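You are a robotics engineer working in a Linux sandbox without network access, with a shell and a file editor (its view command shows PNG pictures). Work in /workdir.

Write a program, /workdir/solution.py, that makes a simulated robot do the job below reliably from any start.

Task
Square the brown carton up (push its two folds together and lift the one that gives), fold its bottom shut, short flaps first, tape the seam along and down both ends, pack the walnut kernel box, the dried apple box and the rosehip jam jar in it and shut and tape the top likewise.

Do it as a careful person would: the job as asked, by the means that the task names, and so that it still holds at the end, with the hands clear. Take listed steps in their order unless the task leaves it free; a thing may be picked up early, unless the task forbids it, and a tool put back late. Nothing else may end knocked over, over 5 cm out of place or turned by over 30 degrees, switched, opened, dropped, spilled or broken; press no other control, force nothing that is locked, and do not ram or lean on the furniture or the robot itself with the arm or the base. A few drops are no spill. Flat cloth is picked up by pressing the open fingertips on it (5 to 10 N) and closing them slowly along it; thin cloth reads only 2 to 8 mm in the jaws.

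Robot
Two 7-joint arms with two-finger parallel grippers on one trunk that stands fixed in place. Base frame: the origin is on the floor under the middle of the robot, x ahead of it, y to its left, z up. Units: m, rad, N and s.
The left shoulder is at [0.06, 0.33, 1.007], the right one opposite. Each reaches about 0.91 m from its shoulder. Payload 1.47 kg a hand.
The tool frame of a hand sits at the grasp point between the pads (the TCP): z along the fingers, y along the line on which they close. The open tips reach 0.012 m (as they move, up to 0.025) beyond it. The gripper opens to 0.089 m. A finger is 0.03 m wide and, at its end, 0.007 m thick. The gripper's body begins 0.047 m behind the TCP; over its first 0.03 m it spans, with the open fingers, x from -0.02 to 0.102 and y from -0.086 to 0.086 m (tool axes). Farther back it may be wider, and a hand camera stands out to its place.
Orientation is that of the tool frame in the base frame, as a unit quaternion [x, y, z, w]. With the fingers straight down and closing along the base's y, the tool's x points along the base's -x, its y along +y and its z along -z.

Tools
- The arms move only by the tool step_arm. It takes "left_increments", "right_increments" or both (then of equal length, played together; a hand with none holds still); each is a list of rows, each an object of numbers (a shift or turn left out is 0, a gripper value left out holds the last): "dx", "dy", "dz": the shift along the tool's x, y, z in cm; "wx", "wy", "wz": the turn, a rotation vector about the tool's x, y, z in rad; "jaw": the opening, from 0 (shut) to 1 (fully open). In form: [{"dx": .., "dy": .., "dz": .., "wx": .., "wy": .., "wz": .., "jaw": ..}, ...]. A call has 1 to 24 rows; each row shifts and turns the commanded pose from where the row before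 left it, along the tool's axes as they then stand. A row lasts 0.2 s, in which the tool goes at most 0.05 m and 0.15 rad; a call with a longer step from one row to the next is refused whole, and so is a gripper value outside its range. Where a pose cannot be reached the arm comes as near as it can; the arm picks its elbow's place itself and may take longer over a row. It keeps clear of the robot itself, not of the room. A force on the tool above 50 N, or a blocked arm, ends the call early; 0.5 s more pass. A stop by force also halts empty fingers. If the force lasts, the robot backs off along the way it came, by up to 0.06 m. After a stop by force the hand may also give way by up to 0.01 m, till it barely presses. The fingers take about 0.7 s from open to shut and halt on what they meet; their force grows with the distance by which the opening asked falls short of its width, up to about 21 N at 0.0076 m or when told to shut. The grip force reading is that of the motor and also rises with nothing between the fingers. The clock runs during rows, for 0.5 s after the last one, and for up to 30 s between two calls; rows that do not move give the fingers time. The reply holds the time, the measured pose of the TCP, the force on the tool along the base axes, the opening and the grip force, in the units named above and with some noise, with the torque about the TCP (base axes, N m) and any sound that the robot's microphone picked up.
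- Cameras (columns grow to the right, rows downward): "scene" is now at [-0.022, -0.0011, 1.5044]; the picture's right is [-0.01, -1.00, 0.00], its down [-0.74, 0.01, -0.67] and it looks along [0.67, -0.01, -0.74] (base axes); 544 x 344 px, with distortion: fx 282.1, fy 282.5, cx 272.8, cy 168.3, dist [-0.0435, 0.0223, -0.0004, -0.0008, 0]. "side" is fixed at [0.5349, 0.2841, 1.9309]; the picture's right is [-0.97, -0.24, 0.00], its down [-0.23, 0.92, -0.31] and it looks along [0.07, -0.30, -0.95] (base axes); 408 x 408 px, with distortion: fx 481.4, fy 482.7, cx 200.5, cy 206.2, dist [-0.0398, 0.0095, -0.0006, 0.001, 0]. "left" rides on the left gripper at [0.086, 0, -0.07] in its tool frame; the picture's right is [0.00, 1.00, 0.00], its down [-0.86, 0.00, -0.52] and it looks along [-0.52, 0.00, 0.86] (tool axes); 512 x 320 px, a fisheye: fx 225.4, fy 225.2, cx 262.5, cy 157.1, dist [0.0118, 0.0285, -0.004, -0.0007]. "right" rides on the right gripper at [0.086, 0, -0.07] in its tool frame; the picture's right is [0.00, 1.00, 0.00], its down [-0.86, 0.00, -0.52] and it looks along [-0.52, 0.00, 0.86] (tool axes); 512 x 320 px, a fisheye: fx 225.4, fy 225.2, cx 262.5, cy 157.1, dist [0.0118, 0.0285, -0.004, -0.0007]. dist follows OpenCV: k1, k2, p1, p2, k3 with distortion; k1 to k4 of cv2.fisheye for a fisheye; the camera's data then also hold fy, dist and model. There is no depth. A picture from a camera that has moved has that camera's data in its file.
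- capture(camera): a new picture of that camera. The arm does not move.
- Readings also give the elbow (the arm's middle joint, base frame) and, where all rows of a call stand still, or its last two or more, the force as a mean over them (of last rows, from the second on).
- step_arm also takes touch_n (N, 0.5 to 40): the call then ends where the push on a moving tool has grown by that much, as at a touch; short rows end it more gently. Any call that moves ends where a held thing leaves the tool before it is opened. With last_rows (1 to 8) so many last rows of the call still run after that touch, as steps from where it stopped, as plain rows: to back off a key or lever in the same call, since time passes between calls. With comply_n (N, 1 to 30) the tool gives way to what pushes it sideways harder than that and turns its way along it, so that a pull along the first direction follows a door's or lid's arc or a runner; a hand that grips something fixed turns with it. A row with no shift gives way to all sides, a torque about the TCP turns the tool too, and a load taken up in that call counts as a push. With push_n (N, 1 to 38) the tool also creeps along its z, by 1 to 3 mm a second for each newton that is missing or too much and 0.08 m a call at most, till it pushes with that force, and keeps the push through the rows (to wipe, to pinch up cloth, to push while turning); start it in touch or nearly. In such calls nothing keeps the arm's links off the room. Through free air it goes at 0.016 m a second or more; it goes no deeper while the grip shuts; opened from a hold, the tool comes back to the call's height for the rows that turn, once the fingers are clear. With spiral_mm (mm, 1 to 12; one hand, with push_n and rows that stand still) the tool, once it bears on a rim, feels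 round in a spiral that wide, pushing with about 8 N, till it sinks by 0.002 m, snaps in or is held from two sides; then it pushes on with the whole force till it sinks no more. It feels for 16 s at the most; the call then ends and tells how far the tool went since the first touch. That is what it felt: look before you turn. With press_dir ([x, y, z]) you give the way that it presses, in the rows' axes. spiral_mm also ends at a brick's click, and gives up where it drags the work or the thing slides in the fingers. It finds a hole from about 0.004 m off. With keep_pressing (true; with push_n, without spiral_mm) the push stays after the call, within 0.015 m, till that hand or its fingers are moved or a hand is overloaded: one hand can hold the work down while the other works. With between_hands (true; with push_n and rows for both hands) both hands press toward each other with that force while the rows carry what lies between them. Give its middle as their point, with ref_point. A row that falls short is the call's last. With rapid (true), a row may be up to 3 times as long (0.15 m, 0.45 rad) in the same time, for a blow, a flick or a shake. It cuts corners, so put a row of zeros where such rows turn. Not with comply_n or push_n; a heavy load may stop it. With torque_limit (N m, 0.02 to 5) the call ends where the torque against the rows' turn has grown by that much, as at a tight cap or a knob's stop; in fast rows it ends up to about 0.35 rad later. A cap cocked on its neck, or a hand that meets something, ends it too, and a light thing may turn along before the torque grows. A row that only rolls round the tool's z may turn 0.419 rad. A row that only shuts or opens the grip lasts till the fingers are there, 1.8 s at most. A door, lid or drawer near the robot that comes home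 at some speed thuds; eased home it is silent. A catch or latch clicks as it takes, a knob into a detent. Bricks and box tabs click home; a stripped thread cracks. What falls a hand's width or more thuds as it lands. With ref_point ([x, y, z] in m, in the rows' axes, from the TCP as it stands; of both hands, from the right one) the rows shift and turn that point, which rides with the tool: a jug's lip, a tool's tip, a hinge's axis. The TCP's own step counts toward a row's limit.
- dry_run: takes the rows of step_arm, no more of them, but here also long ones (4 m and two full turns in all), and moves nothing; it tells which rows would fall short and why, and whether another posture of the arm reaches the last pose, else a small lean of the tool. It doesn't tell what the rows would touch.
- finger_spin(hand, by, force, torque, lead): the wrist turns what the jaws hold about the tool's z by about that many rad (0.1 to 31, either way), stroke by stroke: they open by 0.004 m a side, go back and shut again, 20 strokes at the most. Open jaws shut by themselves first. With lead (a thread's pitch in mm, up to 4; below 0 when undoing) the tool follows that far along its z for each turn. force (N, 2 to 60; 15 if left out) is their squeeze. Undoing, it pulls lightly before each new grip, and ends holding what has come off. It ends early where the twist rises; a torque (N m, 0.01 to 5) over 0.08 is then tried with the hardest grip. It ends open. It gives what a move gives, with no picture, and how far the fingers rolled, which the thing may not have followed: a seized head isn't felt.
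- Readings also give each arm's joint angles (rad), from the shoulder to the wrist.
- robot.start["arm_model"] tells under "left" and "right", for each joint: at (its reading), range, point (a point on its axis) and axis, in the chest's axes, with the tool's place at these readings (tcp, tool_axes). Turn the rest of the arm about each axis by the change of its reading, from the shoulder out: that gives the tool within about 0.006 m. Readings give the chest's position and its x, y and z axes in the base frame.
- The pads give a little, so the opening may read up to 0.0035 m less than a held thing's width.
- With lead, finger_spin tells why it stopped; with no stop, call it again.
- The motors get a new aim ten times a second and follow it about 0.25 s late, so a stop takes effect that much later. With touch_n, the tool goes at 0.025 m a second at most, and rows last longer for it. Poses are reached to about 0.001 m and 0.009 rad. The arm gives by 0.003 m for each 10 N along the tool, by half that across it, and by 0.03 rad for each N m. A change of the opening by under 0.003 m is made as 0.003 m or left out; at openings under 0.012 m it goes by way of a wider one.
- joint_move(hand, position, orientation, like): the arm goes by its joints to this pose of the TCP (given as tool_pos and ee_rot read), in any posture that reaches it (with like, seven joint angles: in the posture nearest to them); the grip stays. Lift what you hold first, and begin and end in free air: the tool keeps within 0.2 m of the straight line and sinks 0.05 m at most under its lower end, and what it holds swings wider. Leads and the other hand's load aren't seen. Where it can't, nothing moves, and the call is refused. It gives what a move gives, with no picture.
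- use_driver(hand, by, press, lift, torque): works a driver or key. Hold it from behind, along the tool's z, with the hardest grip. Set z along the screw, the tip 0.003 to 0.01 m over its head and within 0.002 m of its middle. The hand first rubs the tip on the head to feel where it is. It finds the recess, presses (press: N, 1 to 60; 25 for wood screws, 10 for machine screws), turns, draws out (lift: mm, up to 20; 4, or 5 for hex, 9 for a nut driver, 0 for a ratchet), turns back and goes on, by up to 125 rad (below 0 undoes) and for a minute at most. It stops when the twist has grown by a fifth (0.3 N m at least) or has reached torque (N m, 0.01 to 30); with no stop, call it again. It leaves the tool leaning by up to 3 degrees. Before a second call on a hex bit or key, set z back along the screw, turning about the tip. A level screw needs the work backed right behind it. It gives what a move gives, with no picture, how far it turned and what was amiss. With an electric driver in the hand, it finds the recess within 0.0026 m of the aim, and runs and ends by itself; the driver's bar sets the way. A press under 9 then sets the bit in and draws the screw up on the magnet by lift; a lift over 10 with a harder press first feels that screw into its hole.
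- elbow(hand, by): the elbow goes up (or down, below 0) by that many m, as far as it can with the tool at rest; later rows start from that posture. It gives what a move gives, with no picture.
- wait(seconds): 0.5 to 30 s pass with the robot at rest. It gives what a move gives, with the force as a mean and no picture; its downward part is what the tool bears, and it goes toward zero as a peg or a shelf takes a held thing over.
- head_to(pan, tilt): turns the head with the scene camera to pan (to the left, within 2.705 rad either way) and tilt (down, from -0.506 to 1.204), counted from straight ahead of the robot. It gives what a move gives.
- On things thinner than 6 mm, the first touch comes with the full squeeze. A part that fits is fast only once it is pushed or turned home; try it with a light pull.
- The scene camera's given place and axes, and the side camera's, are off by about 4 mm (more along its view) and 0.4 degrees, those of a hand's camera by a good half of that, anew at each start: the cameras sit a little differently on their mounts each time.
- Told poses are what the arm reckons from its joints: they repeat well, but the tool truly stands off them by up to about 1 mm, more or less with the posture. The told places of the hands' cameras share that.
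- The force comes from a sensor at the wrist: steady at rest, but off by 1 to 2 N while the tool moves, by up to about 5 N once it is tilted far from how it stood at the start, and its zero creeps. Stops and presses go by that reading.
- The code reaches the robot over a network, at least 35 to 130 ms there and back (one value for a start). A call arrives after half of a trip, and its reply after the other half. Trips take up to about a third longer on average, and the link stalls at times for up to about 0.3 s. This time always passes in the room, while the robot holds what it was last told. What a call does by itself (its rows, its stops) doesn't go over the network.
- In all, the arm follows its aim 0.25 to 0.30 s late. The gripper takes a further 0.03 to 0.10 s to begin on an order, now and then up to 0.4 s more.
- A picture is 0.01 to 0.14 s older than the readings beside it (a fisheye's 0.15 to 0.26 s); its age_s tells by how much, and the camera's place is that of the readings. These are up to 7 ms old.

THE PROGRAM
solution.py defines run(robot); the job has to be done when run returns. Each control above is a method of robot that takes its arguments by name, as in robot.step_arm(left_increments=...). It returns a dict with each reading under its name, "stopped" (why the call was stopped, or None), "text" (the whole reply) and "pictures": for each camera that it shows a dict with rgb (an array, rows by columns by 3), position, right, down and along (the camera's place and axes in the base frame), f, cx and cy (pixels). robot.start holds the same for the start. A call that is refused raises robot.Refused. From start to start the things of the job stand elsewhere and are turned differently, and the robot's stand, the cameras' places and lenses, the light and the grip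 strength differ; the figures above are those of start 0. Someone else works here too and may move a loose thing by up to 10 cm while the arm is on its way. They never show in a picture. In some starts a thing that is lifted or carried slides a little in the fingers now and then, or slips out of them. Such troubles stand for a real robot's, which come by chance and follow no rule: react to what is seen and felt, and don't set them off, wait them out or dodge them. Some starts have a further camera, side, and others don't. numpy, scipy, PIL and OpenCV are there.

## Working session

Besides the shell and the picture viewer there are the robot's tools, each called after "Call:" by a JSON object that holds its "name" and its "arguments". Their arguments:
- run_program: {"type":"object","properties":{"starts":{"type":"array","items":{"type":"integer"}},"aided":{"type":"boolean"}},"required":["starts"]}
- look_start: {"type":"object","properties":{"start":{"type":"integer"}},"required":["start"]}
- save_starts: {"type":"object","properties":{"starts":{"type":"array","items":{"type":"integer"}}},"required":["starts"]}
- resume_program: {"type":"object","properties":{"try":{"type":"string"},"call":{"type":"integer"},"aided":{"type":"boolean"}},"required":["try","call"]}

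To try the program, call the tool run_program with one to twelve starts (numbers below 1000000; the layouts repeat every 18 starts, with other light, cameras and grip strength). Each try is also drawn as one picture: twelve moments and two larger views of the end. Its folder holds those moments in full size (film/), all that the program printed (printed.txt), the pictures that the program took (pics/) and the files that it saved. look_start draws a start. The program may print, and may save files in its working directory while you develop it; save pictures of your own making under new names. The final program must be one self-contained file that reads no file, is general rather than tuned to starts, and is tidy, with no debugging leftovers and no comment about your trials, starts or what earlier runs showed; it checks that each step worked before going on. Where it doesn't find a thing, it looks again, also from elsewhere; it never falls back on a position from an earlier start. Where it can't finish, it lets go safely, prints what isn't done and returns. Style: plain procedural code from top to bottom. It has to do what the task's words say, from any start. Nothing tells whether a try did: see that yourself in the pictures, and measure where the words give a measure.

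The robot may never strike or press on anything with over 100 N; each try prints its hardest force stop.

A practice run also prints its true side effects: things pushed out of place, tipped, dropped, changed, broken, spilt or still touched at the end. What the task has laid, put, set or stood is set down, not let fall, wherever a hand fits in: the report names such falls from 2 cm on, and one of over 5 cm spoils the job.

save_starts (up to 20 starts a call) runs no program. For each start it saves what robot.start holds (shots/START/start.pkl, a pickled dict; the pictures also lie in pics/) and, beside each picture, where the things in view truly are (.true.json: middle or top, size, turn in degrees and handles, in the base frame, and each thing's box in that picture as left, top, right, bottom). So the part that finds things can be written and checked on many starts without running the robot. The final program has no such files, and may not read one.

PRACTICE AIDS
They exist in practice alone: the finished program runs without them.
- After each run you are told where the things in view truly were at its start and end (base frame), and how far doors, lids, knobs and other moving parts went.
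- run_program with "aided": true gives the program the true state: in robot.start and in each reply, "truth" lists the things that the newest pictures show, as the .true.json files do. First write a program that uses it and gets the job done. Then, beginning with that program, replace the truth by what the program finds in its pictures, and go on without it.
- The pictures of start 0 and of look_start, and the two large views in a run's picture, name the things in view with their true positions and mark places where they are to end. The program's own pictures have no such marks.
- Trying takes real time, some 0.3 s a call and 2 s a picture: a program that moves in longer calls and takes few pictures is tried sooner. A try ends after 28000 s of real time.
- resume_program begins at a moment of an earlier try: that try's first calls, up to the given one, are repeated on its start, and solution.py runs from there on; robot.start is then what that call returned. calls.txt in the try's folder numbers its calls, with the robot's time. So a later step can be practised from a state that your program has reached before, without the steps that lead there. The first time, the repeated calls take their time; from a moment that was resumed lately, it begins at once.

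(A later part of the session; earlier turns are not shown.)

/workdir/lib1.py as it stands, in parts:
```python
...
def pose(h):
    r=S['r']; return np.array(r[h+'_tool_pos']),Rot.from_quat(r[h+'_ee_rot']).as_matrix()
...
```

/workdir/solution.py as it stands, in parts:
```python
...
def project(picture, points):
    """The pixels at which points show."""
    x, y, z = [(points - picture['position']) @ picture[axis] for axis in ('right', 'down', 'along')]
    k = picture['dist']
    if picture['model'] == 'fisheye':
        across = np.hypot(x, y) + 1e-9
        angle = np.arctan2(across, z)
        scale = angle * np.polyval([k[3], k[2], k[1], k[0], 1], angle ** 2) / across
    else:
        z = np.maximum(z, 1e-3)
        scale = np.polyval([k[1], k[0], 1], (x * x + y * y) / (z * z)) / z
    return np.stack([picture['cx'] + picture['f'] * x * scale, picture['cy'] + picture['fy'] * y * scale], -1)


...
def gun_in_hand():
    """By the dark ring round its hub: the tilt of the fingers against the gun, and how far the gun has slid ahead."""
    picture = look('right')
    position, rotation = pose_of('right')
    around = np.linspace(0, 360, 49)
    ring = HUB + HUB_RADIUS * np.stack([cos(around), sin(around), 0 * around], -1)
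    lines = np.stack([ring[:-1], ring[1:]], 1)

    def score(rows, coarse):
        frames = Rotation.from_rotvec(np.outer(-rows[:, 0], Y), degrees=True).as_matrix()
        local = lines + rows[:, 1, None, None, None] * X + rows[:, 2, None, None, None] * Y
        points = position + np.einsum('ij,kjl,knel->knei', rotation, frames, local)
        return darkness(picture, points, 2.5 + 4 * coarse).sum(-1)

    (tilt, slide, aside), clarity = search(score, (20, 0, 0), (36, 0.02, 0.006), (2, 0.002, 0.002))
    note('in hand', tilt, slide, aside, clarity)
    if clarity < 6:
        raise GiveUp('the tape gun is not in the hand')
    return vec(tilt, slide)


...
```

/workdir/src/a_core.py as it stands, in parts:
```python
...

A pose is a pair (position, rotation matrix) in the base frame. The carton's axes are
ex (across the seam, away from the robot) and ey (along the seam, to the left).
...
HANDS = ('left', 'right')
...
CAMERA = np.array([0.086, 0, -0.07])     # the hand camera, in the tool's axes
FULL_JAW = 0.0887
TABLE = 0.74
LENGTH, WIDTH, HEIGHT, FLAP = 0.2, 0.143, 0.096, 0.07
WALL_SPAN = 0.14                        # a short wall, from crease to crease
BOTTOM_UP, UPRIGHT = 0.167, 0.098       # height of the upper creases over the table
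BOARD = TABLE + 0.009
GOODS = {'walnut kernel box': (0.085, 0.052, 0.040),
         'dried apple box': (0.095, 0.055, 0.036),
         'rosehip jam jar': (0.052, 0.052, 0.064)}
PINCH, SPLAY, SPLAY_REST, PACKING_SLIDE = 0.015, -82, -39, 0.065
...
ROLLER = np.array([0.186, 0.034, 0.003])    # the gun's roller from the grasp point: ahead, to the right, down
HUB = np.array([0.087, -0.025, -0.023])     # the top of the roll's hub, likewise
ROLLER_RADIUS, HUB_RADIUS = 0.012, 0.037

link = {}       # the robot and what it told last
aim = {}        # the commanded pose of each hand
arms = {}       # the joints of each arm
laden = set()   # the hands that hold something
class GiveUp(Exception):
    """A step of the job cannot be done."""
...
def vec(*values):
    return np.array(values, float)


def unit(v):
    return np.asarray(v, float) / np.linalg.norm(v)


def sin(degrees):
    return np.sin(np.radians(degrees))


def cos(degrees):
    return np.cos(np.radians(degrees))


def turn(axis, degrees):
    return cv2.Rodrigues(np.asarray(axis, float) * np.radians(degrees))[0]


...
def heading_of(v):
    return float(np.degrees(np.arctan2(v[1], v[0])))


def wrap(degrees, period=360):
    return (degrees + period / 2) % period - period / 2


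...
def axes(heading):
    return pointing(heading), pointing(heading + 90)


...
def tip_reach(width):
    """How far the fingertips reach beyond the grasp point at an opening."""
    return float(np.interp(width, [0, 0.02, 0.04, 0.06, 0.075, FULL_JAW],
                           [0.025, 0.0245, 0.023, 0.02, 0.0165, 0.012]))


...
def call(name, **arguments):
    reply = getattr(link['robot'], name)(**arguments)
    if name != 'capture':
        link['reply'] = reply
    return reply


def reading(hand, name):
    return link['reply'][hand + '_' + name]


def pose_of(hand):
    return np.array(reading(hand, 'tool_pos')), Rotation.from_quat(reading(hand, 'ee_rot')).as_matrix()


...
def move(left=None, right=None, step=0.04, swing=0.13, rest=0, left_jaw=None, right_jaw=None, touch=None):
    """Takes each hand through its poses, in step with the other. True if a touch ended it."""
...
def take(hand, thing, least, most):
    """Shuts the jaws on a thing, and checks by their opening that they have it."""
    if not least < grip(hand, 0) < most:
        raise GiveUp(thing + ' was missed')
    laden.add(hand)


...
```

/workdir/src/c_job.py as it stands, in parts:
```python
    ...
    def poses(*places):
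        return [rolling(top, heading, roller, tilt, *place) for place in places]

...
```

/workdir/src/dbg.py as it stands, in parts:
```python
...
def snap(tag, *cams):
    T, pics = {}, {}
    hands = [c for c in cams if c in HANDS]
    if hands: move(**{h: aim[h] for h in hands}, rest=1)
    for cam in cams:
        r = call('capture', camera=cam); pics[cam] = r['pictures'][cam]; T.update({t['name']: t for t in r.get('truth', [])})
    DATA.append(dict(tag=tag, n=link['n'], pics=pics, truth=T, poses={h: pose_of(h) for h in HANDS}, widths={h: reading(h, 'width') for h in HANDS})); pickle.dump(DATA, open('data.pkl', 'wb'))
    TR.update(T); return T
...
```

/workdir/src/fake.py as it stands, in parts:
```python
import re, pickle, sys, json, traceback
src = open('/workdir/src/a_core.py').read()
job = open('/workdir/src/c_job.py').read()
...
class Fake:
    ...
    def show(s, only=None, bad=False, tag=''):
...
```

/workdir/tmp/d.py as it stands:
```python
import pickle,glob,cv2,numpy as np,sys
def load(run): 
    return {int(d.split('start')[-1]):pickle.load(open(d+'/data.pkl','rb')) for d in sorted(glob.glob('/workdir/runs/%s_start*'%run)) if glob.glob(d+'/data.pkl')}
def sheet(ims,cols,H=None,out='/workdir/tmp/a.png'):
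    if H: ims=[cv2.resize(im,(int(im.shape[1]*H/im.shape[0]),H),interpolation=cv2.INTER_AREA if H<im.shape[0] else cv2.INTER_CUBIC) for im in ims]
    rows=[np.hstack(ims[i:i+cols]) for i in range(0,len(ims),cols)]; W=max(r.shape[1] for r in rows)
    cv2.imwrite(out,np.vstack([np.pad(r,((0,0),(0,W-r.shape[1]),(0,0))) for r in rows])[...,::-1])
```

```bash
cd /workdir && cat > src/b_see.py <<'E'


# ---------------------------------------------------------------- pictures

def project(picture, points):
    """The pixels at which points show."""
    x, y, z = [(points - picture['position']) @ picture[axis] for axis in ('right', 'down', 'along')]
    k = picture['dist']
    if picture['model'] == 'fisheye':
        across = np.hypot(x, y) + 1e-9
        angle = np.arctan2(across, z)
        scale = angle * np.polyval([k[3], k[2], k[1], k[0], 1], angle ** 2) / across
    else:
        z = np.maximum(z, 1e-3)
        scale = np.polyval([k[1], k[0], 1], (x * x + y * y) / (z * z)) / z
    return np.stack([picture['cx'] + picture['f'] * x * scale, picture['cy'] + picture['fy'] * y * scale], -1)


def edge_maps(log):
    """For each of twelve directions, how clearly a step of colour or a thin line runs that way through each pixel.

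    Card and wood differ mostly in tint, so that counts most.
    """
    colours = log @ np.array([[2, 2, 2], [-17, 30, -13], [5, 0, -5]], np.float32).T
    columns, rows = np.meshgrid(np.arange(-9, 10), np.arange(-9, 10))
    maps = []
    for angle in range(0, 180, 15):
        along, across = columns * cos(angle) + rows * sin(angle), (rows * cos(angle) - columns * sin(angle)) / 1.5
        bell = np.exp(-(along / 4) ** 2 / 2 - across ** 2 / 2)
        step, line = across * bell, (across ** 2 - np.average(across ** 2, weights=bell)) * bell
        maps.append(np.sqrt(sum((cv2.filter2D(colours, -1, 2 * kernel / np.abs(kernel).sum()) ** 2).sum(-1)
                                for kernel in (step, 1.3 * line))))
    maps = np.dstack(maps)
    nearby = cv2.blur(cv2.dilate(maps.max(-1), np.ones((7, 7))), (7, 7))
    return (maps - maps.mean(-1, keepdims=True)) / (0.6 + 0.6 * nearby[..., None])


def clear_view(picture, hand, pose, width):
    """Which pixels of a hand's camera are not taken up by its fingers, its body or the lens's rim."""
    clear = np.zeros(picture['rgb'].shape[:2], np.uint8)
    cv2.circle(clear, (round(picture['cx']), round(picture['cy'])), round(1.1 * picture['f']), 1, -1)
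    end = tip_reach(width)
    for side in (1, -1):
        for near, far, inner, outer, half in ((end - 0.04, end, width / 2, width / 2 + 0.011, 0.015),
                                              (-0.045, end - 0.04, width / 2, 0.03 + 0.5 * width, 0.018),
                                              (-0.07, -0.047, 0, 0.05 + 0.42 * width, 0.022)):
            corners = vec(*[(x, side * y, z) for x in (-half, half) for y in (inner, outer) for z in (near, far)])
            pixels = project(picture, pose[0] + corners @ pose[1].T)
            cv2.fillConvexPoly(clear, cv2.convexHull(np.round(pixels).astype(np.int32)), 0)
    return cv2.erode(clear, np.ones((9, 9))).astype(np.float32)


def prepared(picture, clear):
    """Adds the picture's edges and, for each of the known colours, how well each pixel matches it."""
    rgb = picture['rgb'].astype(np.float32)
    log = np.log(rgb + 0.05 * np.median(rgb) + 1)
    hue = cv2.GaussianBlur(log[..., :2] - log[..., 1:], (0, 0), 0.7)
    paint = np.dstack([np.exp(-(((hue - colour[:2]) / colour[2:]) ** 2).sum(-1) / 2) for colour in COLOURS.values()])
    return dict(picture, clear=clear, edges=edge_maps(log) * clear[..., None], paint=(paint * clear[..., None]).astype(np.float32))


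def look(*cameras):
    """Fresh pictures from these cameras."""
    hands = {camera: aim[camera] for camera in cameras if camera in HANDS}
    if hands:
        move(**hands, rest=1)
    pictures = []
    for camera in cameras:
        picture = call('capture', camera=camera)['pictures'][camera]
        pictures.append(prepared(picture, clear_view(picture, camera, pose_of(camera), reading(camera, 'width'))
                                 if camera in HANDS else np.ones(picture['rgb'].shape[:2], np.float32)))
    return pictures


def sample(maps, pixels, layers):
    """The values of a stack of maps at pixels, each from its own layer; 0 outside the picture."""
    height, width, depth = maps.shape
    corner = np.floor(pixels).astype(int)
    part = pixels - corner
    within = (corner >= 0).all(-1) & (corner < (width - 1, height - 1)).all(-1)
    index = np.where(within, (corner[..., 1] * width + corner[..., 0]) * depth + layers, 0)
    upper, lower = [maps.take(index + row) * (1 - part[..., 0]) + maps.take(index + row + depth) * part[..., 0]
                    for row in (0, width * depth)]
    return within * (upper * (1 - part[..., 1]) + lower * part[..., 1])


# ---------------------------------------------------------------- shapes

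def pieces(start, end):
    count = max(1, round(np.linalg.norm(end - start) / 0.012))
    points = np.linspace(start, end, count + 1)
    return list(zip(points[:-1], points[1:]))


def ring(middle, radius, count):
    around = np.linspace(0, 360, count + 1)
    return middle + radius * np.stack([cos(around), sin(around), 0 * around], -1)


def circle(middle, radius):
    points = ring(middle, radius, 24)
    return list(zip(points[:-1], points[1:]))


def outline(panel):
    corner, a, b = panel
    return pieces(corner, corner + a) + pieces(corner + b, corner + a + b) \
        + pieces(corner, corner + b) + pieces(corner + a, corner + a + b)


def dots(panel, colour, parts=(0.15, 0.5, 0.85)):
    corner, a, b = panel
    return [(corner + i * a + j * b, colour) for i in parts for j in parts]


def block(low, high):
    """The top and the four sides of a block, each as a corner and two sides."""
    x, y, z = np.diag(high - low)
    return [(low + z, x, y), (low, x, z), (low + y, x, z), (low, y, z), (low + x, y, z)]


def shape(panels=(), lines=(), spots=()):
    """A thing in its own frame: panels that hide what is behind them, short pieces of its edges, and coloured spots."""
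    return dict(panels=np.reshape(panels, (-1, 3, 3)), lines=np.reshape(lines, (-1, 2, 3)),
                spots=np.reshape([spot[0] for spot in spots], (-1, 3)),
                colours=np.array([list(COLOURS).index(spot[1]) for spot in spots], int))


def carton_panels(angle, upper, lower):
    """The walls and flaps of the upright carton, from the middle of its walls.

    The angle is that between two walls; upper holds the inward angles of the near, far, left and right flap.
    """
    span = WALL_SPAN * (X * sin(angle) - Y * cos(angle)) + 0.005 * X
    near_right = -span / 2 - (LENGTH + 0.002) / 2 * Y - HEIGHT / 2 * Z
    length = (LENGTH + 0.002) * Y
    walls = [(near_right, length), (near_right + span + length, -length), (near_right + length, span), (near_right + span, -span)]
    panels = []
    for i, ((corner, side), bend) in enumerate(zip(walls, upper)):
        inward, gap, inset = np.cross(unit(side), Z), 0.003 * unit(side), 0.004 * Z * (i > 1)
        panels += [(corner + inset, side, HEIGHT * Z - 2 * inset),
                   (corner + HEIGHT * Z - inset + gap, side - 2 * gap, FLAP * (Z * cos(bend) + inward * sin(bend)))]
        if lower:
            panels.append((corner + inset + gap, side - 2 * gap, -FLAP * Z))
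    return np.array(panels)


def carton_shape(panels):
    return shape(panels, [piece for panel in panels for piece in outline(panel)])


def standing_shape(height, flaps=(0, 0, 0, 0), angle=87):
    """The carton on the table with its upper creases at this height."""
    panels = carton_panels(angle, flaps, height > HEIGHT + FLAP / 2)
    panels[:, 0] += (height - HEIGHT / 2) * Z
    return carton_shape(panels)


def lying_shape(angle):
    """The carton lying on a long wall, from the middle of that wall."""
    panels = carton_panels(angle, (0, 0, 0, 0), True) @ turn(Y, -90).T
    panels[:, 0] += (WALL_SPAN * (Z * sin(angle) - Y * cos(angle)) + 0.009 * Z) / 2
    return carton_shape(panels)


def good_shape(name):
    length, width, height = GOODS[name]
    if length == width:
        lid = [(point, 'gold') for radius in (0.009, 0.02) for point in ring(height * Z, radius, 8)[1:]]
        jam = [(point, 'jam') for point in ring(0.045 * Z, width / 2, 8)[1:]]
        return shape(block(vec(-0.017, -0.017, 0), vec(0.017, 0.017, height - 0.002)), circle(height * Z, width / 2), lid + jam)
    colour = 'green' if 'walnut' in name else 'red'
    panels = block(vec(-length / 2, -width / 2, 0), vec(length / 2, width / 2, height))
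    rim = [(vec(x * (length / 2 - 0.004), y * (width / 2 - 0.004), height), colour)
           for x in (-1, -0.5, 0, 0.5, 1) for y in (-1, 0, 1) if abs(x) == 1 or y]
    return shape(panels, [piece for panel in panels for piece in outline(panel)],
                 rim + [spot for panel in panels[1:] for spot in dots(panel, colour, (0.15, 0.85))])


def gun_shape():
    """The tape gun as it lies, from its grasp point."""
    hub, handle = HUB * (1, -1, -1), block(vec(-0.105, -0.011, -0.016), vec(0.021, 0.011, 0.012))[0]
    return shape([], circle(hub, HUB_RADIUS) + circle(hub, 0.054) + outline(handle),
                 [(point, 'blue') for point in ring(hub, 0.026, 8)[1:]] + [(point, 'orange') for point in ring(hub, 0.046, 8)[1:]]
                 + [(vec(x, 0, 0.012), 'blue') for x in np.linspace(-0.095, 0.01, 12)])


# ---------------------------------------------------------------- finding things

def unhidden(points, panels, eye):
    """Which points no panel hides from an eye."""
    clear = np.ones(len(points), bool)
    for corner, a, b in panels:
        basis = np.linalg.inv(np.column_stack([a, b, unit(np.cross(a, b))]))
        origin, ends = basis @ (eye - corner), (points - corner) @ basis.T
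        through = (origin[2] * ends[:, 2] < 0) & (np.abs(ends[:, 2]) > 0.001)
        hits = origin + (ends - origin) * (origin[2] / (origin[2] - ends[:, 2] + 1e-12))[:, None]
        clear &= ~(through & (hits[:, :2] > 0).all(1) & (hits[:, :2] < 1).all(1))
    return clear


def search(score, start, spans, steps, rounds):
    """The values near start with the best score, from ever finer grids round the best ones so far.

    The score is asked for many rows of values at once, and for the number of the round.
    """
    def grid(spans, steps):
        ranges = [np.arange(-round(span / step), round(span / step) + 1) * step for span, step in zip(spans, steps)]
        return np.stack(np.meshgrid(*ranges), -1).reshape(-1, len(start))

    steps = np.array(steps, float)
    rows = start + grid(spans, steps)
    for level in range(rounds):
        scores = np.concatenate([score(rows[i:i + 1000], level) for i in range(0, len(rows), 1000)])
        best = rows[np.argsort(-scores)[:60 // (level + 1)]]
        steps = steps / 2
        rows = np.unique((best[:, None] + grid(np.minimum(spans, steps), steps)).reshape(-1, len(start)).round(6), axis=0)
    return best[0]


def agreement(thing, pictures, frames, guess, steps):
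    """A function that tells how well the pictures show a thing, for rows of values that frames turns into poses."""
    position, rotation = [part[0] for part in frames(np.array([guess]))]
    views = []
    for picture in pictures:
        eye = rotation.T @ (picture['position'] - position)
        lines, seen = thing['lines'][unhidden(thing['lines'].mean(1), thing['panels'], eye)], unhidden(thing['spots'], thing['panels'], eye)
        pixels_per_metre = picture['f'] / np.linalg.norm(lines.mean(1) - eye, axis=1).mean()
        views.append((picture, lines, thing['spots'][seen], thing['colours'][seen], 0.5 * steps[0] * pixels_per_metre, {}))

    def score(rows, level):
        positions, rotations = frames(rows)
        total = 0
        for picture, lines, spots, colours, blur, cache in views:
            if level not in cache:
                spread = max(0.3, blur / 2 ** level)
                cache[level] = [cv2.GaussianBlur(picture[key], (0, 0), spread) for key in ('edges', 'paint')]
                cache[level][0] *= np.hypot(1, spread / 2)
            edges, paint = cache[level]
            pixels = project(picture, positions[:, None] + np.vstack([lines[:, 0], lines[:, 1], spots]) @ rotations.transpose(0, 2, 1))
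            starts, ends, dotted = np.split(pixels, [len(lines), 2 * len(lines)], 1)
            layers = np.round(np.arctan2(*(ends - starts).T[::-1]).T / np.radians(15)).astype(int) % 12
            total = total + sample(edges, (starts + ends) / 2, layers).mean(1)
            if len(spots):
                total = total + sample(paint, dotted, colours).mean(1)
        return total / len(views)

    return score


def fit(thing, pictures, place, heading, reach, swing):
    """The place and heading near these at which a thing fits the pictures best, and how well it fits there."""
    def frames(rows):
        return np.c_[rows[:, :2], np.full(len(rows), place[2])], Rotation.from_rotvec(np.outer(rows[:, 2], Z), degrees=True).as_matrix()

    best = vec(place[0], place[1], heading)
    size = np.linalg.norm(thing['lines'][..., :2], axis=-1).mean()
    for spans, step, rounds in (((*np.broadcast_to(reach, 2), swing), 0.012, 3), ((0.006, 0.006, min(swing, 0.3 / size)), 0.003, 4)):
        steps = step, step, np.degrees(step / size)
        score = agreement(thing, pictures, frames, best, steps)
        best = search(score, best, spans, steps, rounds)
    return vec(best[0], best[1], place[2]), best[2], score(best[None], rounds)[0]


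def gun_in_hand():
    """By the ring round its hub: the tilt of the fingers against the gun, and how far the gun has slid ahead."""
    pictures = look('right')
    position, rotation = pose_of('right')

    def frames(rows):
        tilted = rotation @ Rotation.from_rotvec(np.outer(-rows[:, 2], Y), degrees=True).as_matrix()
        return position + tilted[:, :, 0] * rows[:, :1] + tilted[:, :, 1] * rows[:, 1:2], tilted

    hub = shape([], circle(HUB, HUB_RADIUS), [(point, 'blue') for point in ring(HUB, 0.031, 12)[1:]])
    steps = 0.002, 0.002, 1.5
    score = agreement(hub, pictures, frames, (0, 0, 20), steps)
    slide, aside, tilt = search(score, vec(0, 0, 20), (0.02, 0.006, 36), steps, 4)
    clarity = score(np.array([[slide, aside, tilt]]), 4)[0]
    note('in hand', tilt, slide, aside, clarity)
    if clarity < 0.3:
        raise GiveUp('the tape gun is not in the hand')
    return vec(tilt, slide)
E
python3 - <<'E'
p='/workdir/src/a_core.py'; s=open(p).read()
s=s.replace("""ROLLER_RADIUS, HUB_RADIUS = 0.012, 0.037
""","""ROLLER_RADIUS, HUB_RADIUS = 0.012, 0.037
COLOURS = {'red': (0.85, 0.26, 0.25, 0.13), 'green': (-0.14, 0.52, 0.14, 0.17),     # log(R/G), log(G/B) and their spreads
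           'gold': (0.24, 0.9, 0.14, 0.22), 'jam': (0.68, 0.42, 0.18, 0.16),
           'blue': (-0.3, -0.3, 0.22, 0.18), 'orange': (0.53, 0.95, 0.14, 0.25)}
""")
open(p,'w').write(s)
E
cat > tmp/vis.py <<'E'
import sys,time; sys.path.insert(0,'/workdir/tmp')
from d import *
exec(open('/workdir/src/a_core.py').read()); exec(open('/workdir/src/b_see.py').read())
np.set_printoptions(precision=1,suppress=True,linewidth=200)
def note(*a): pass
C='brown carton'
def prep(x,c):
    p=x['pics'][c]
    if c in HANDS:
        if 'poses' in x: pose,w=x['poses'][c],x['widths'][c]
        else:
            Rm=np.column_stack([-.52*p['along']-.86*p['down'],p['right'],.86*p['along']-.52*p['down']]); pose=(p['position']-Rm@CAMERA,Rm); w=FULL_JAW
        return prepared(p,clear_view(p,c,pose,w))
    return prepared(p,np.ones(p['rgb'].shape[:2],np.float32))
def draw(p,thing,place,h,col=(0,255,0),base=None,k=1):
    im=base if base is not None else cv2.resize(np.clip(p['rgb']*(110/np.median(p['rgb']))*(0.5+.5*p['clear'][...,None]),0,255).astype(np.uint8),None,fx=k,fy=k,interpolation=cv2.INTER_CUBIC)
    Rm=turn(Z,h); L=thing['lines'][unhidden(thing['lines'].mean(1),thing['panels'],Rm.T@(p['position']-place))]
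    for a in project(p,place+L.mean(1)@Rm.T): cv2.circle(im,tuple(np.round(((a+.5)*k-.5)*8).astype(int)),6,col,-1,cv2.LINE_AA,3)
    return im
def flat_truth(T):
    for k, off in ((' left wall', 0.07), (' back wall', 0.24), (' right wall', 0.27)):
        if C + k in T:
            b = T[C + k]; h = wrap(heading_of(np.array(b['axis'])), 180); p = np.array(b['centre']) + (off-.1) * axes(h)[1]; p[2] = TABLE
            return p, h
def gun_truth(T):
    g=T['blue tape gun']; u, v = axes(g['yaw']); p = np.array(g['centre']) - 0.045 * u - 0.019 * v; p[2] = 0.772
    return p,g['yaw']
def err(f,t,per=360): return '%4.0f %4.0f %5.1f (%.2f)'%(*(1000*np.array(axes(t[1]))@(f[0]-t[0])),wrap(f[1]-t[1],per),f[2])
E
cat > tmp/v1.py <<'E'
exec(open('tmp/vis.py').read())
D=load('050'); ims=[]
for s,v in D.items():
    T={}
    for x in v: T.update(x['truth'])
    t=flat_truth(T) or (np.zeros(3),0); t0=time.time(); sc=prep(v[0],'scene'); th=lying_shape(2)
    f=fit(th,[sc],vec(.67,-.19,TABLE),0,(.14,.18),36); t1=time.time()
    r=prep(v[1],'right'); g=fit(th,[r],f[0],f[1],.11,25); t2=time.time()
    tg=gun_truth(T); a=fit(gun_shape(),[sc],vec(.68,-.55,.772),0,(.15,.2),50)
    r2=prep([x for x in v if x['tag']=='gun'][0],'right'); b=fit(gun_shape(),[r2],a[0],a[1],.11,30)
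    r3=prep([x for x in v if x['tag']=='gun near'][0],'right'); c=fit(gun_shape(),[r3],a[0],a[1],.11,30)
    print(s,err(f,t),'|',err(g,t),'||',err(a,tg),'|',err(b,tg),'|',err(c,tg),'%.1f %.1f'%(t1-t0,t2-t1))
    if s in(0,22): ims+=[draw(r,th,*g[:2]),draw(r2,gun_shape(),*b[:2]),draw(r3,gun_shape(),*c[:2])]
sheet(ims,3)
E
python3 tmp/v1.py
```

```text
0    5   -1  -0.3 (0.35) |   -1    7  -0.2 (0.35) ||   -3    3  -0.3 (1.13) |   -5    8   1.3 (1.49) |   -7    6   0.8 (1.06) 1.8 1.3
19    6  -10  -1.4 (0.26) |    0    1  -0.3 (0.34) ||   -9    4  -1.2 (1.03) |   -6    2   0.9 (1.60) |   -7    3   0.4 (1.13) 1.7 1.4
21    6    1  -0.6 (0.33) |    4    4  -0.4 (0.33) ||   -5   17  -5.6 (1.13) |   -4    3   0.5 (1.62) |   -4    3   0.5 (1.12) 1.6 1.2
22   11    6  -0.3 (0.32) |    7    1  -0.6 (0.28) ||    0   14  -0.2 (1.13) |   -2    2   1.4 (1.59) |   -3    3   1.4 (1.11) 1.7 1.3
25    8    7  -0.6 (0.31) |   -2    3   0.2 (0.39) ||   -9   17  -1.8 (1.00) |   -5    3   0.8 (1.51) |   -6    3   0.6 (1.13) 1.7 1.3
27    5    0  -0.6 (0.34) |   -1    2   0.1 (0.33) ||   -8    6  -1.3 (1.08) |   -5    1   0.5 (1.46) |   -6    0   0.3 (1.04) 1.7 1.2Traceback (most recent call last):
  File "/workdir/tmp/v1.py", line 8, in <module>
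    r=prep(v[1],'right'); g=fit(th,[r],f[0],f[1],.11,25); t2=time.time()
           ~^^^
IndexError: list index out of range
```

View /workdir/tmp/a.png

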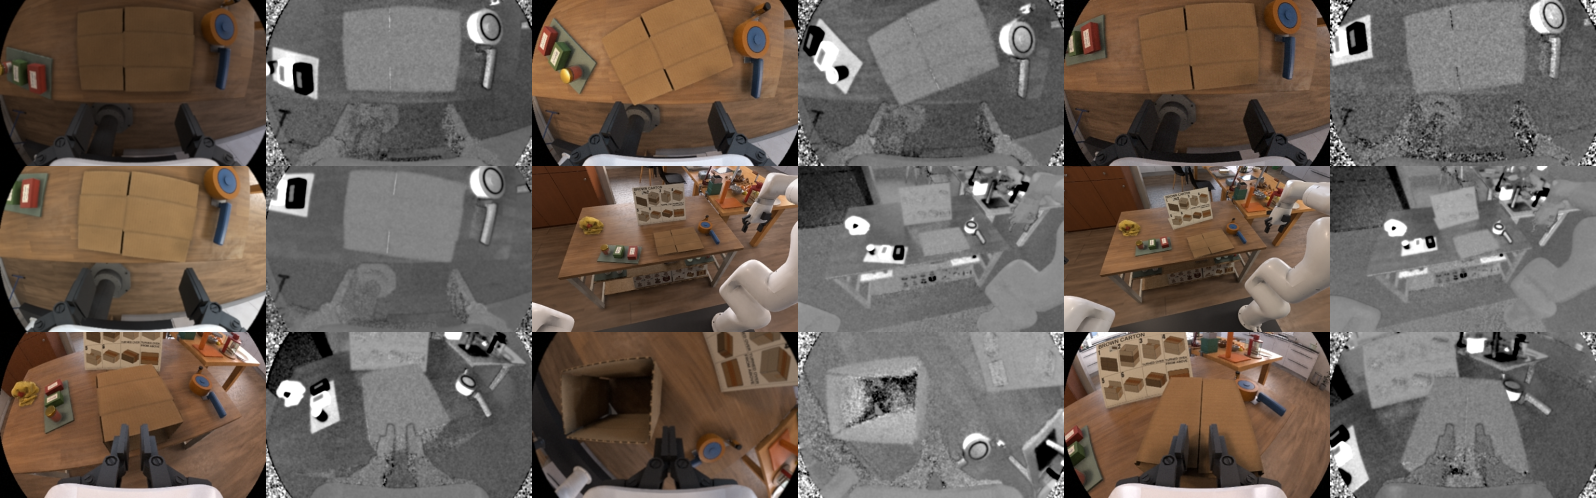

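```bash
cd /workdir && sed -i 's/^HUB = np.array(\[0.087, -0.025, -0.023\])/HUB = np.array([0.082, -0.028, -0.023])/' src/a_core.py && sed -i 's/^for s,v in D.items():/for s,v in D.items():\n    if len(v)<5: continue/' tmp/v1.py && python3 tmp/v1.py
```

```text
0    5   -1  -0.3 (0.35) |   -1    7  -0.2 (0.35) ||   -0    3  -3.0 (1.13) |   -1    6   0.0 (1.50) |   -2    5  -0.3 (1.10) 1.9 1.3
19    6  -10  -1.4 (0.26) |    0    1  -0.3 (0.34) ||   -6    3  -3.2 (1.03) |   -2    0  -0.2 (1.62) |   -3    2  -0.7 (1.17) 1.8 1.4
21    6    1  -0.6 (0.33) |    4    4  -0.4 (0.33) ||   -1   15  -6.8 (1.13) |    0    2  -0.9 (1.65) |    0    2  -0.9 (1.15) 1.7 1.3
22   11    6  -0.3 (0.32) |    7    1  -0.6 (0.28) ||    6   13  -1.7 (1.12) |    2    1   0.4 (1.61) |    2    2   0.4 (1.16) 1.7 1.3
25    8    7  -0.6 (0.31) |   -2    3   0.2 (0.39) ||   -4   16  -3.1 (1.00) |   -1    2  -0.6 (1.53) |   -1    2  -0.9 (1.16) 1.7 1.2
27    5    0  -0.6 (0.34) |   -1    2   0.1 (0.33) ||   -4    5  -2.4 (1.08) |   -1   -0  -0.8 (1.48) |   -1   -1  -0.8 (1.06) 1.7 1.3
31   -0   -0  -1.9 (0.24) |   -2    1  -0.6 (0.34) ||  -21    9  -0.6 (1.00) |   -2    1  -0.1 (1.55) |   -2    1  -0.3 (1.14) 1.6 1.2
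33   14   -8  -0.2 (0.27) |   -0    6   0.3 (0.38) ||    5    1  -3.1 (1.11) |   -3    5  -0.4 (1.65) |   -2    6  -0.7 (1.18) 1.7 1.3
34    7   -5  -0.4 (0.33) |    6    5  -0.2 (0.32) ||   -1    6  -4.0 (1.19) |    1    7  -1.0 (1.56) |    1    6  -0.7 (1.13) 1.8 1.3
```

View /workdir/tmp/a.png

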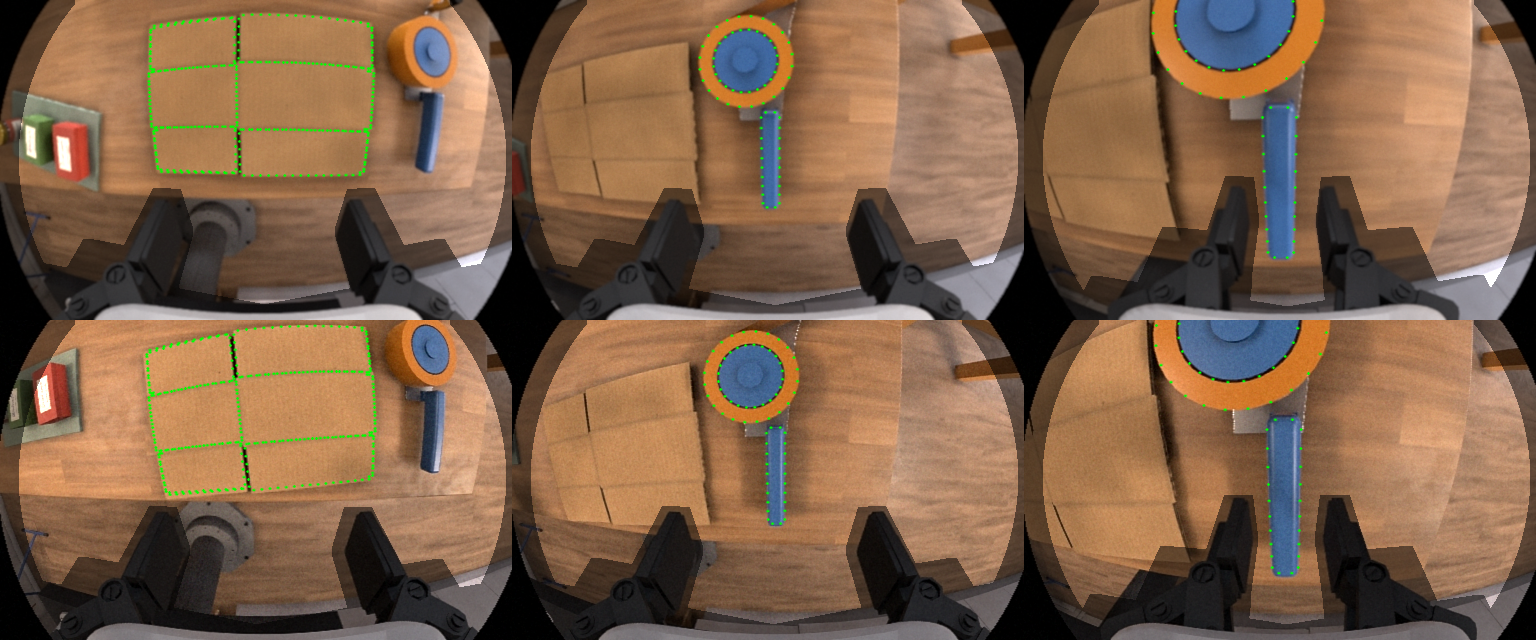

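```bash
cd /workdir && cat > tmp/v2.py <<'E'
exec(open('tmp/vis.py').read())
D=load('050'); ims=[]
for s,v in D.items():
    T={}
    for x in v: T.update(x['truth'])
    sc=prep(v[0],'scene'); l=[prep(x,'left') for x in v if x['tag']=='goods']; o=[]; im=None
    for k in GOODS:
        t=(np.array(T[k]['centre'])*(1,1,0)+BOARD*Z,T[k]['yaw']); th=good_shape(k); t0=time.time()
        f=fit(th,[sc],vec(.72,.15,BOARD),0,(.22,.3),90 if 'box' in k else 0); o.append(err(f,t,180 if 'box' in k else 1e-3))
        if l:
            g=fit(th,l,f[0],f[1],.11,45 if 'box' in k else 0); o.append(err(g,t,180 if 'box' in k else 1e-3)); im=draw(l[0],th,*g[:2],base=im,k=2)
    print(s,' |'.join(o),'%.1f'%(time.time()-t0))
    if s in(0,22,27,33): ims.append(im[:400,250:800])
sheet(ims,4,280)
E
python3 tmp/v2.py
```

```text
0    2    1   3.7 (0.94) |   1   -2  -0.4 (1.30) |   4   -1   2.0 (0.85) |   0    1  -0.4 (1.14) |  -3    0  -0.0 (1.01) |  -0   -4  -0.0 (1.01) 0.2
19   -7   -4   2.4 (0.91) |   0    0   0.3 (1.34) | -11   -4   5.0 (0.73) |   1   -0   0.3 (1.31) | -22 -363  -0.0 (0.85) | -89 -385  -0.0 (0.85) 0.1
21    1    6   3.5 (0.87) |   3   -1  -0.1 (1.29) |  10    6   0.5 (1.15) |   3   -2   0.5 (1.43) |  -1    4  -0.0 (0.93) | 106   39  -0.0 (0.88) 0.2
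22    3   10   3.7 (0.97) |  -0   -0  -1.0 (1.32) |  12   10   0.1 (0.91) |  -1   -1   1.0 (1.35) |  -1    8   0.0 (1.05) |  -4    0   0.0 (0.65) 0.1
25    8   -7  -0.6 (0.63) |  -1   -1   0.9 (1.23) |  10   -7 -10.0 (0.57) |   0   -2   1.7 (1.43) |  10   -1   0.0 (0.83) |  -2   -3   0.0 (0.68) 0.2
27   -2    3   5.3 (0.87) |   1   -2   0.1 (1.38) |   4    4   3.8 (1.03) |   1   -3   0.5 (1.29) |  -9   -2  -0.0 (0.89) |  -0   -3  -0.0 (1.00) 0.1
29    2  -10  -1.2 (0.82) |  -7  -10  -2.6 (1.18) |   7  -16  -0.0 (0.86) 0.1
31   -2   -1   2.2 (0.75) |   4    1   0.7 (1.33) |   2   -1   1.3 (1.00) |   3    1   0.3 (1.35) | -12   -2   0.0 (0.88) |   1    0   0.0 (0.79) 0.2
32    9   -1   6.4 (0.93) |  10   -1   4.6 (0.83) |   1   -3  -0.0 (0.95) 0.1
33   16    5   4.9 (0.79) |   3   -3   1.3 (1.40) |  18    2   3.5 (0.89) |   2   -2   0.2 (1.30) |  -0  201   0.0 (0.82) |  25  140   0.0 (0.96) 0.1
34    5   -5   0.4 (1.08) |   2   -6   0.9 (1.32) |  11   -5  -5.3 (1.02) |   0   -7  -0.2 (1.49) |  -3   -3  -0.0 (1.04) | 145   41  -0.0 (0.89) 0.2
```

View /workdir/tmp/a.png

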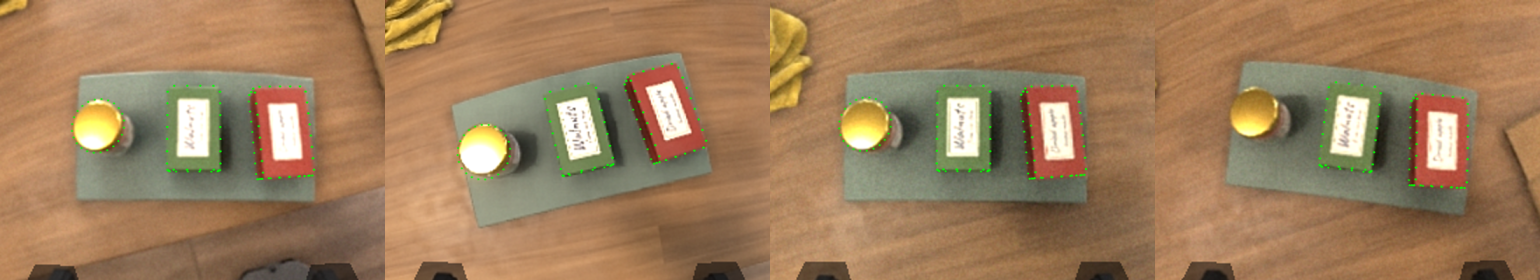

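```bash
cd /workdir && cat > tmp/v3.py <<'E'
exec(open('tmp/vis.py').read())
D=load('050'); E=load('061'); ims=[]; k='rosehip jam jar'
L=[(x,c) for s in (19,22,33,34) for x in D[s] for c in x['pics'] if x['tag'] in('parked','goods')]+[(x,'left') for x in E[43] if x['tag'] in('stood','bottom short')]
for x,c in L:
    if k not in x['truth']: continue
    p=x['pics'][c]; t=np.array(x['truth'][k]['centre']); u=project(p,t); r=0.06*p['f']/np.linalg.norm(t-p['position'])
    M=np.array([[80/r,0,80-80/r*u[0]],[0,80/r,80-80/r*u[1]]]); ims.append(cv2.warpAffine(p['rgb'],M,(160,160),flags=cv2.INTER_CUBIC))
sheet(ims,10)
E
python3 tmp/v3.py
```

```text
(no output)
```

View /workdir/tmp/a.png

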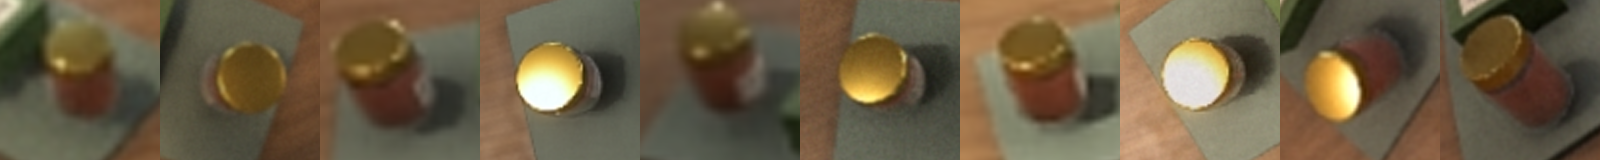

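```bash
cd /workdir && python3 - <<'E'
p='src/b_see.py'; s=open(p).read()
s=s.replace('''def shape(panels=(), lines=(), spots=()):
    """A thing in its own frame: panels that hide what is behind them, short pieces of its edges, and coloured spots."""
    return dict(panels=np.reshape(panels, (-1, 3, 3)), lines=np.reshape(lines, (-1, 2, 3)),
                spots=np.reshape([spot[0] for spot in spots], (-1, 3)),
                colours=np.array([list(COLOURS).index(spot[1]) for spot in spots], int))
''','''def shape(panels, lines, spots=(), unlike=()):
    """A thing in its own frame: panels that hide what is behind them, short pieces of its edges,
    spots that have a colour and spots beside it that have not."""
    return dict(panels=np.reshape(panels, (-1, 3, 3)), lines=np.reshape(lines, (-1, 2, 3)),
                spots=np.reshape([spot[0] for spot in [*spots, *unlike]], (-1, 3)),
                colours=np.array([list(COLOURS).index(spot[1]) for spot in [*spots, *unlike]], int),
                signs=np.r_[np.ones(len(spots)), -np.ones(len(unlike))])
''')
s=s.replace("""        return shape(block(vec(-0.017, -0.017, 0), vec(0.017, 0.017, height - 0.002)), circle(height * Z, width / 2), lid + jam)""",
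"""        return shape(block(vec(-0.017, -0.017, 0), vec(0.017, 0.017, height - 0.002)), circle((height - 0.001) * Z, 0.025), lid + jam,
                     [(point, 'gold') for point in ring(0.055 * Z, 0.042, 18)[1:]])""")
s=s.replace("ring(0.045 * Z, width / 2, 8)[1:]]","ring(0.03 * Z, width / 2, 8)[1:]]")
s=s.replace("""        views.append((picture, lines, thing['spots'][seen], thing['colours'][seen], 0.5""","""        weights = thing['signs'][seen] / max(1, (thing['signs'][seen] > 0).sum())
        views.append((picture, lines, thing['spots'][seen], thing['colours'][seen], weights, 0.5""")
s=s.replace("for picture, lines, spots, colours, blur, cache in views:","for picture, lines, spots, colours, weights, blur, cache in views:")
s=s.replace("""            total = total + sample(edges, (starts + ends) / 2, layers).mean(1)
            if len(spots):
                total = total + sample(paint, dotted, colours).mean(1)
""","""            total = total + sample(edges, (starts + ends) / 2, layers).mean(1) + sample(paint, dotted, colours) @ weights
""")
open(p,'w').write(s)
E
python3 tmp/v2.py | sed 's/.*|\(.*|.*\)$/\1/'
cat > tmp/v4.py <<'E'
exec(open('tmp/vis.py').read())
ims=[]; rng=np.random.default_rng(0)
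def ctruth(T,near):
    if C not in T or C+' back wall' not in T: return None
    c=(np.array(T[C]['centre'])+T[C+' back wall']['centre'])/2; c[2]=TABLE
    return c,near+wrap(T[C]['yaw']+90-near,180)
def shape_for(tag):
    if 'tube' in tag: return None
    z=BOTTOM_UP if tag.startswith(('stood','bottom','near ends')) else UPRIGHT
    near=SPLAY_REST if tag.startswith(('top','packed')) else 0
    if tag.endswith('short'): return standing_shape(z,(near,0,47,47))
    if tag.endswith(('long','held','taped','ends')): return standing_shape(z,(90,90,90,90),88)
    return standing_shape(z,(near,0,0,0),86)
if __name__=='__main__':
  for run in sys.argv[1].split(','):
   for s,v in load(run).items():
    T={}
    for x in v:
        T.update(x['truth']); tag=x['tag']
        if not any(tag.startswith(w) for w in sys.argv[2].split(',')) or 'gun' in tag: continue
        o=[]; t=ctruth(T,0 if 'tube' in tag else 45) if 'folds' not in tag else flat_truth(T)
        if t is None: continue
        th=shape_for(tag)
        if 'tube' in tag: th=lying_shape(85); t=(np.array(T[C]['centre'])*(1,1,0)+TABLE*Z,t[1])
        if 'folds' in tag: th=lying_shape(2)
        P={c:prep(x,c) for c in x['pics']}; sets=[[c] for c in P]+([['left','right']] if 'left' in P and 'right' in P else [])
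        for cs in sets:
            f=fit(th,[P[c] for c in cs],t[0]+rng.uniform(-.02,.02,3)*(1,1,0),t[1]+rng.uniform(-5,5),.11,20); o.append(''.join(c[0] for c in cs)+err(f,t))
        print(s,'%-12s'%tag,' | '.join(o))
        if len(sys.argv)>3 and str(s) in sys.argv[3].split(','): ims+=[draw(P[c],th,*f[:2]) for c in P if c!='scene']
  if ims: sheet(ims,4,250)
E
python3 tmp/v4.py 060,061 'near folds,tube,near tube,stood,bottom' 43
```

```text
  -1    1  -0.0 (1.00) |  -0   -4  -0.0 (1.16) 0.2
  -1    2  -0.0 (0.64) |   2   -2  -0.0 (1.12) 0.2
  -1    3  -0.0 (0.91) |   2   -3  -0.0 (0.88) 0.2
  -0    9   0.0 (1.00) |  -1   -1   0.0 (0.76) 0.2
   9   -3   0.0 (0.74) |   0   -3   0.0 (0.79) 0.2
  -6   -1  -0.0 (0.86) |  -1   -3  -0.0 (1.14) 0.2
  -7  -10  -2.6 (1.18) |   5  -19  -0.0 (0.82) 0.1
 -11   -3   0.0 (0.83) |   2    1   0.0 (0.93) 0.2
  10   -1   4.6 (0.83) |   2   -3  -0.0 (0.92) 0.1
   9   -0   0.0 (0.70) |  -1   -3   0.0 (1.24) 0.2
  -1   -3  -0.0 (1.00) |   0   -6  -0.0 (0.61) 0.2
37 near folds   l   3   -2  -1.3 (0.21) | r   0   -1   0.7 (0.10) | lr   3   -2  -0.8 (0.14)
37 tube         s-111   59 -20.6 (0.13) | l   2    3  -0.4 (0.35)
37 near tube    l   1    0  -0.1 (0.37)
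37 stood        s   1   -7  -0.9 (0.27) | l  -2   -3  -0.5 (0.31)
39 near folds   l  -3   -3  -0.3 (0.15) | r   1   -1   0.4 (0.10) | lr  -2   -1   0.3 (0.12)
39 tube         s 102  134  -0.9 (0.15) | l  -5    3   0.9 (0.27)
39 near tube    l 141   12  10.4 (0.38)
39 stood        s  -1   -4  -1.0 (0.27) | l  -7    2  -0.2 (0.27)
40 near folds   l  -1    0  -0.4 (0.17) | r  -3    1   1.0 (0.12) | lr  -1    2   0.2 (0.13)
40 tube         s  28  -58 -27.3 (0.15) | l  -3    5   0.3 (0.31)
40 near tube    l   2    3   0.0 (0.34)
40 stood        s   7   -6  -0.8 (0.31) | l  -2    1  -1.3 (0.30)
40 bottom open  s   5  -76  11.7 (0.22) | l  -0 -133  10.7 (0.13) | r   1    2  -0.5 (0.35) | lr   1    2  -0.7 (0.22)
40 bottom short s   7   -4   1.2 (0.26) | l   1    1   0.7 (0.21) | r  -3    5   0.2 (0.33) | lr  -2    3   0.8 (0.23)
40 bottom long  s  -6    2   8.2 (0.19) | l  74  -53   0.9 (0.33) | r  -0    5   0.7 (0.33) | lr  -0    6   0.8 (0.23)
43 near folds   l   1    3  -0.5 (0.19) | r  -4   -0   0.9 (0.10) | lr   1    1  -0.4 (0.13)
43 tube         s  62 -113 -17.3 (0.21) | l   1    7  -0.5 (0.34)
43 near tube    l  76   -4   3.8 (0.37)
43 stood        s   8    9  -0.3 (0.30) | l   1   -1   0.1 (0.34)
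43 bottom open  s   8    9  -0.1 (0.23) | l   7 -150  11.2 (0.14) | r  -2    0   0.5 (0.29) | lr  -2   -1   0.7 (0.19)
43 bottom short s   8   13  -0.7 (0.26) | l   5   -2  -0.1 (0.24) | r  -5    3  -0.5 (0.28) | lr   5   -2  -0.7 (0.21)
43 bottom long  s -10   13  11.1 (0.17) | l  78  -58   0.3 (0.32) | r  -2    3   0.3 (0.29) | lr  -1    0  -0.2 (0.18)
43 bottom held  s -10   14  12.1 (0.17) | l   4   -2  -0.4 (0.24)
43 bottom taped s  10    9  -0.1 (0.26) | r  -0    2   0.1 (0.27) | l   1   -4  -0.2 (0.25) | lr   0   -2   0.0 (0.24)
```

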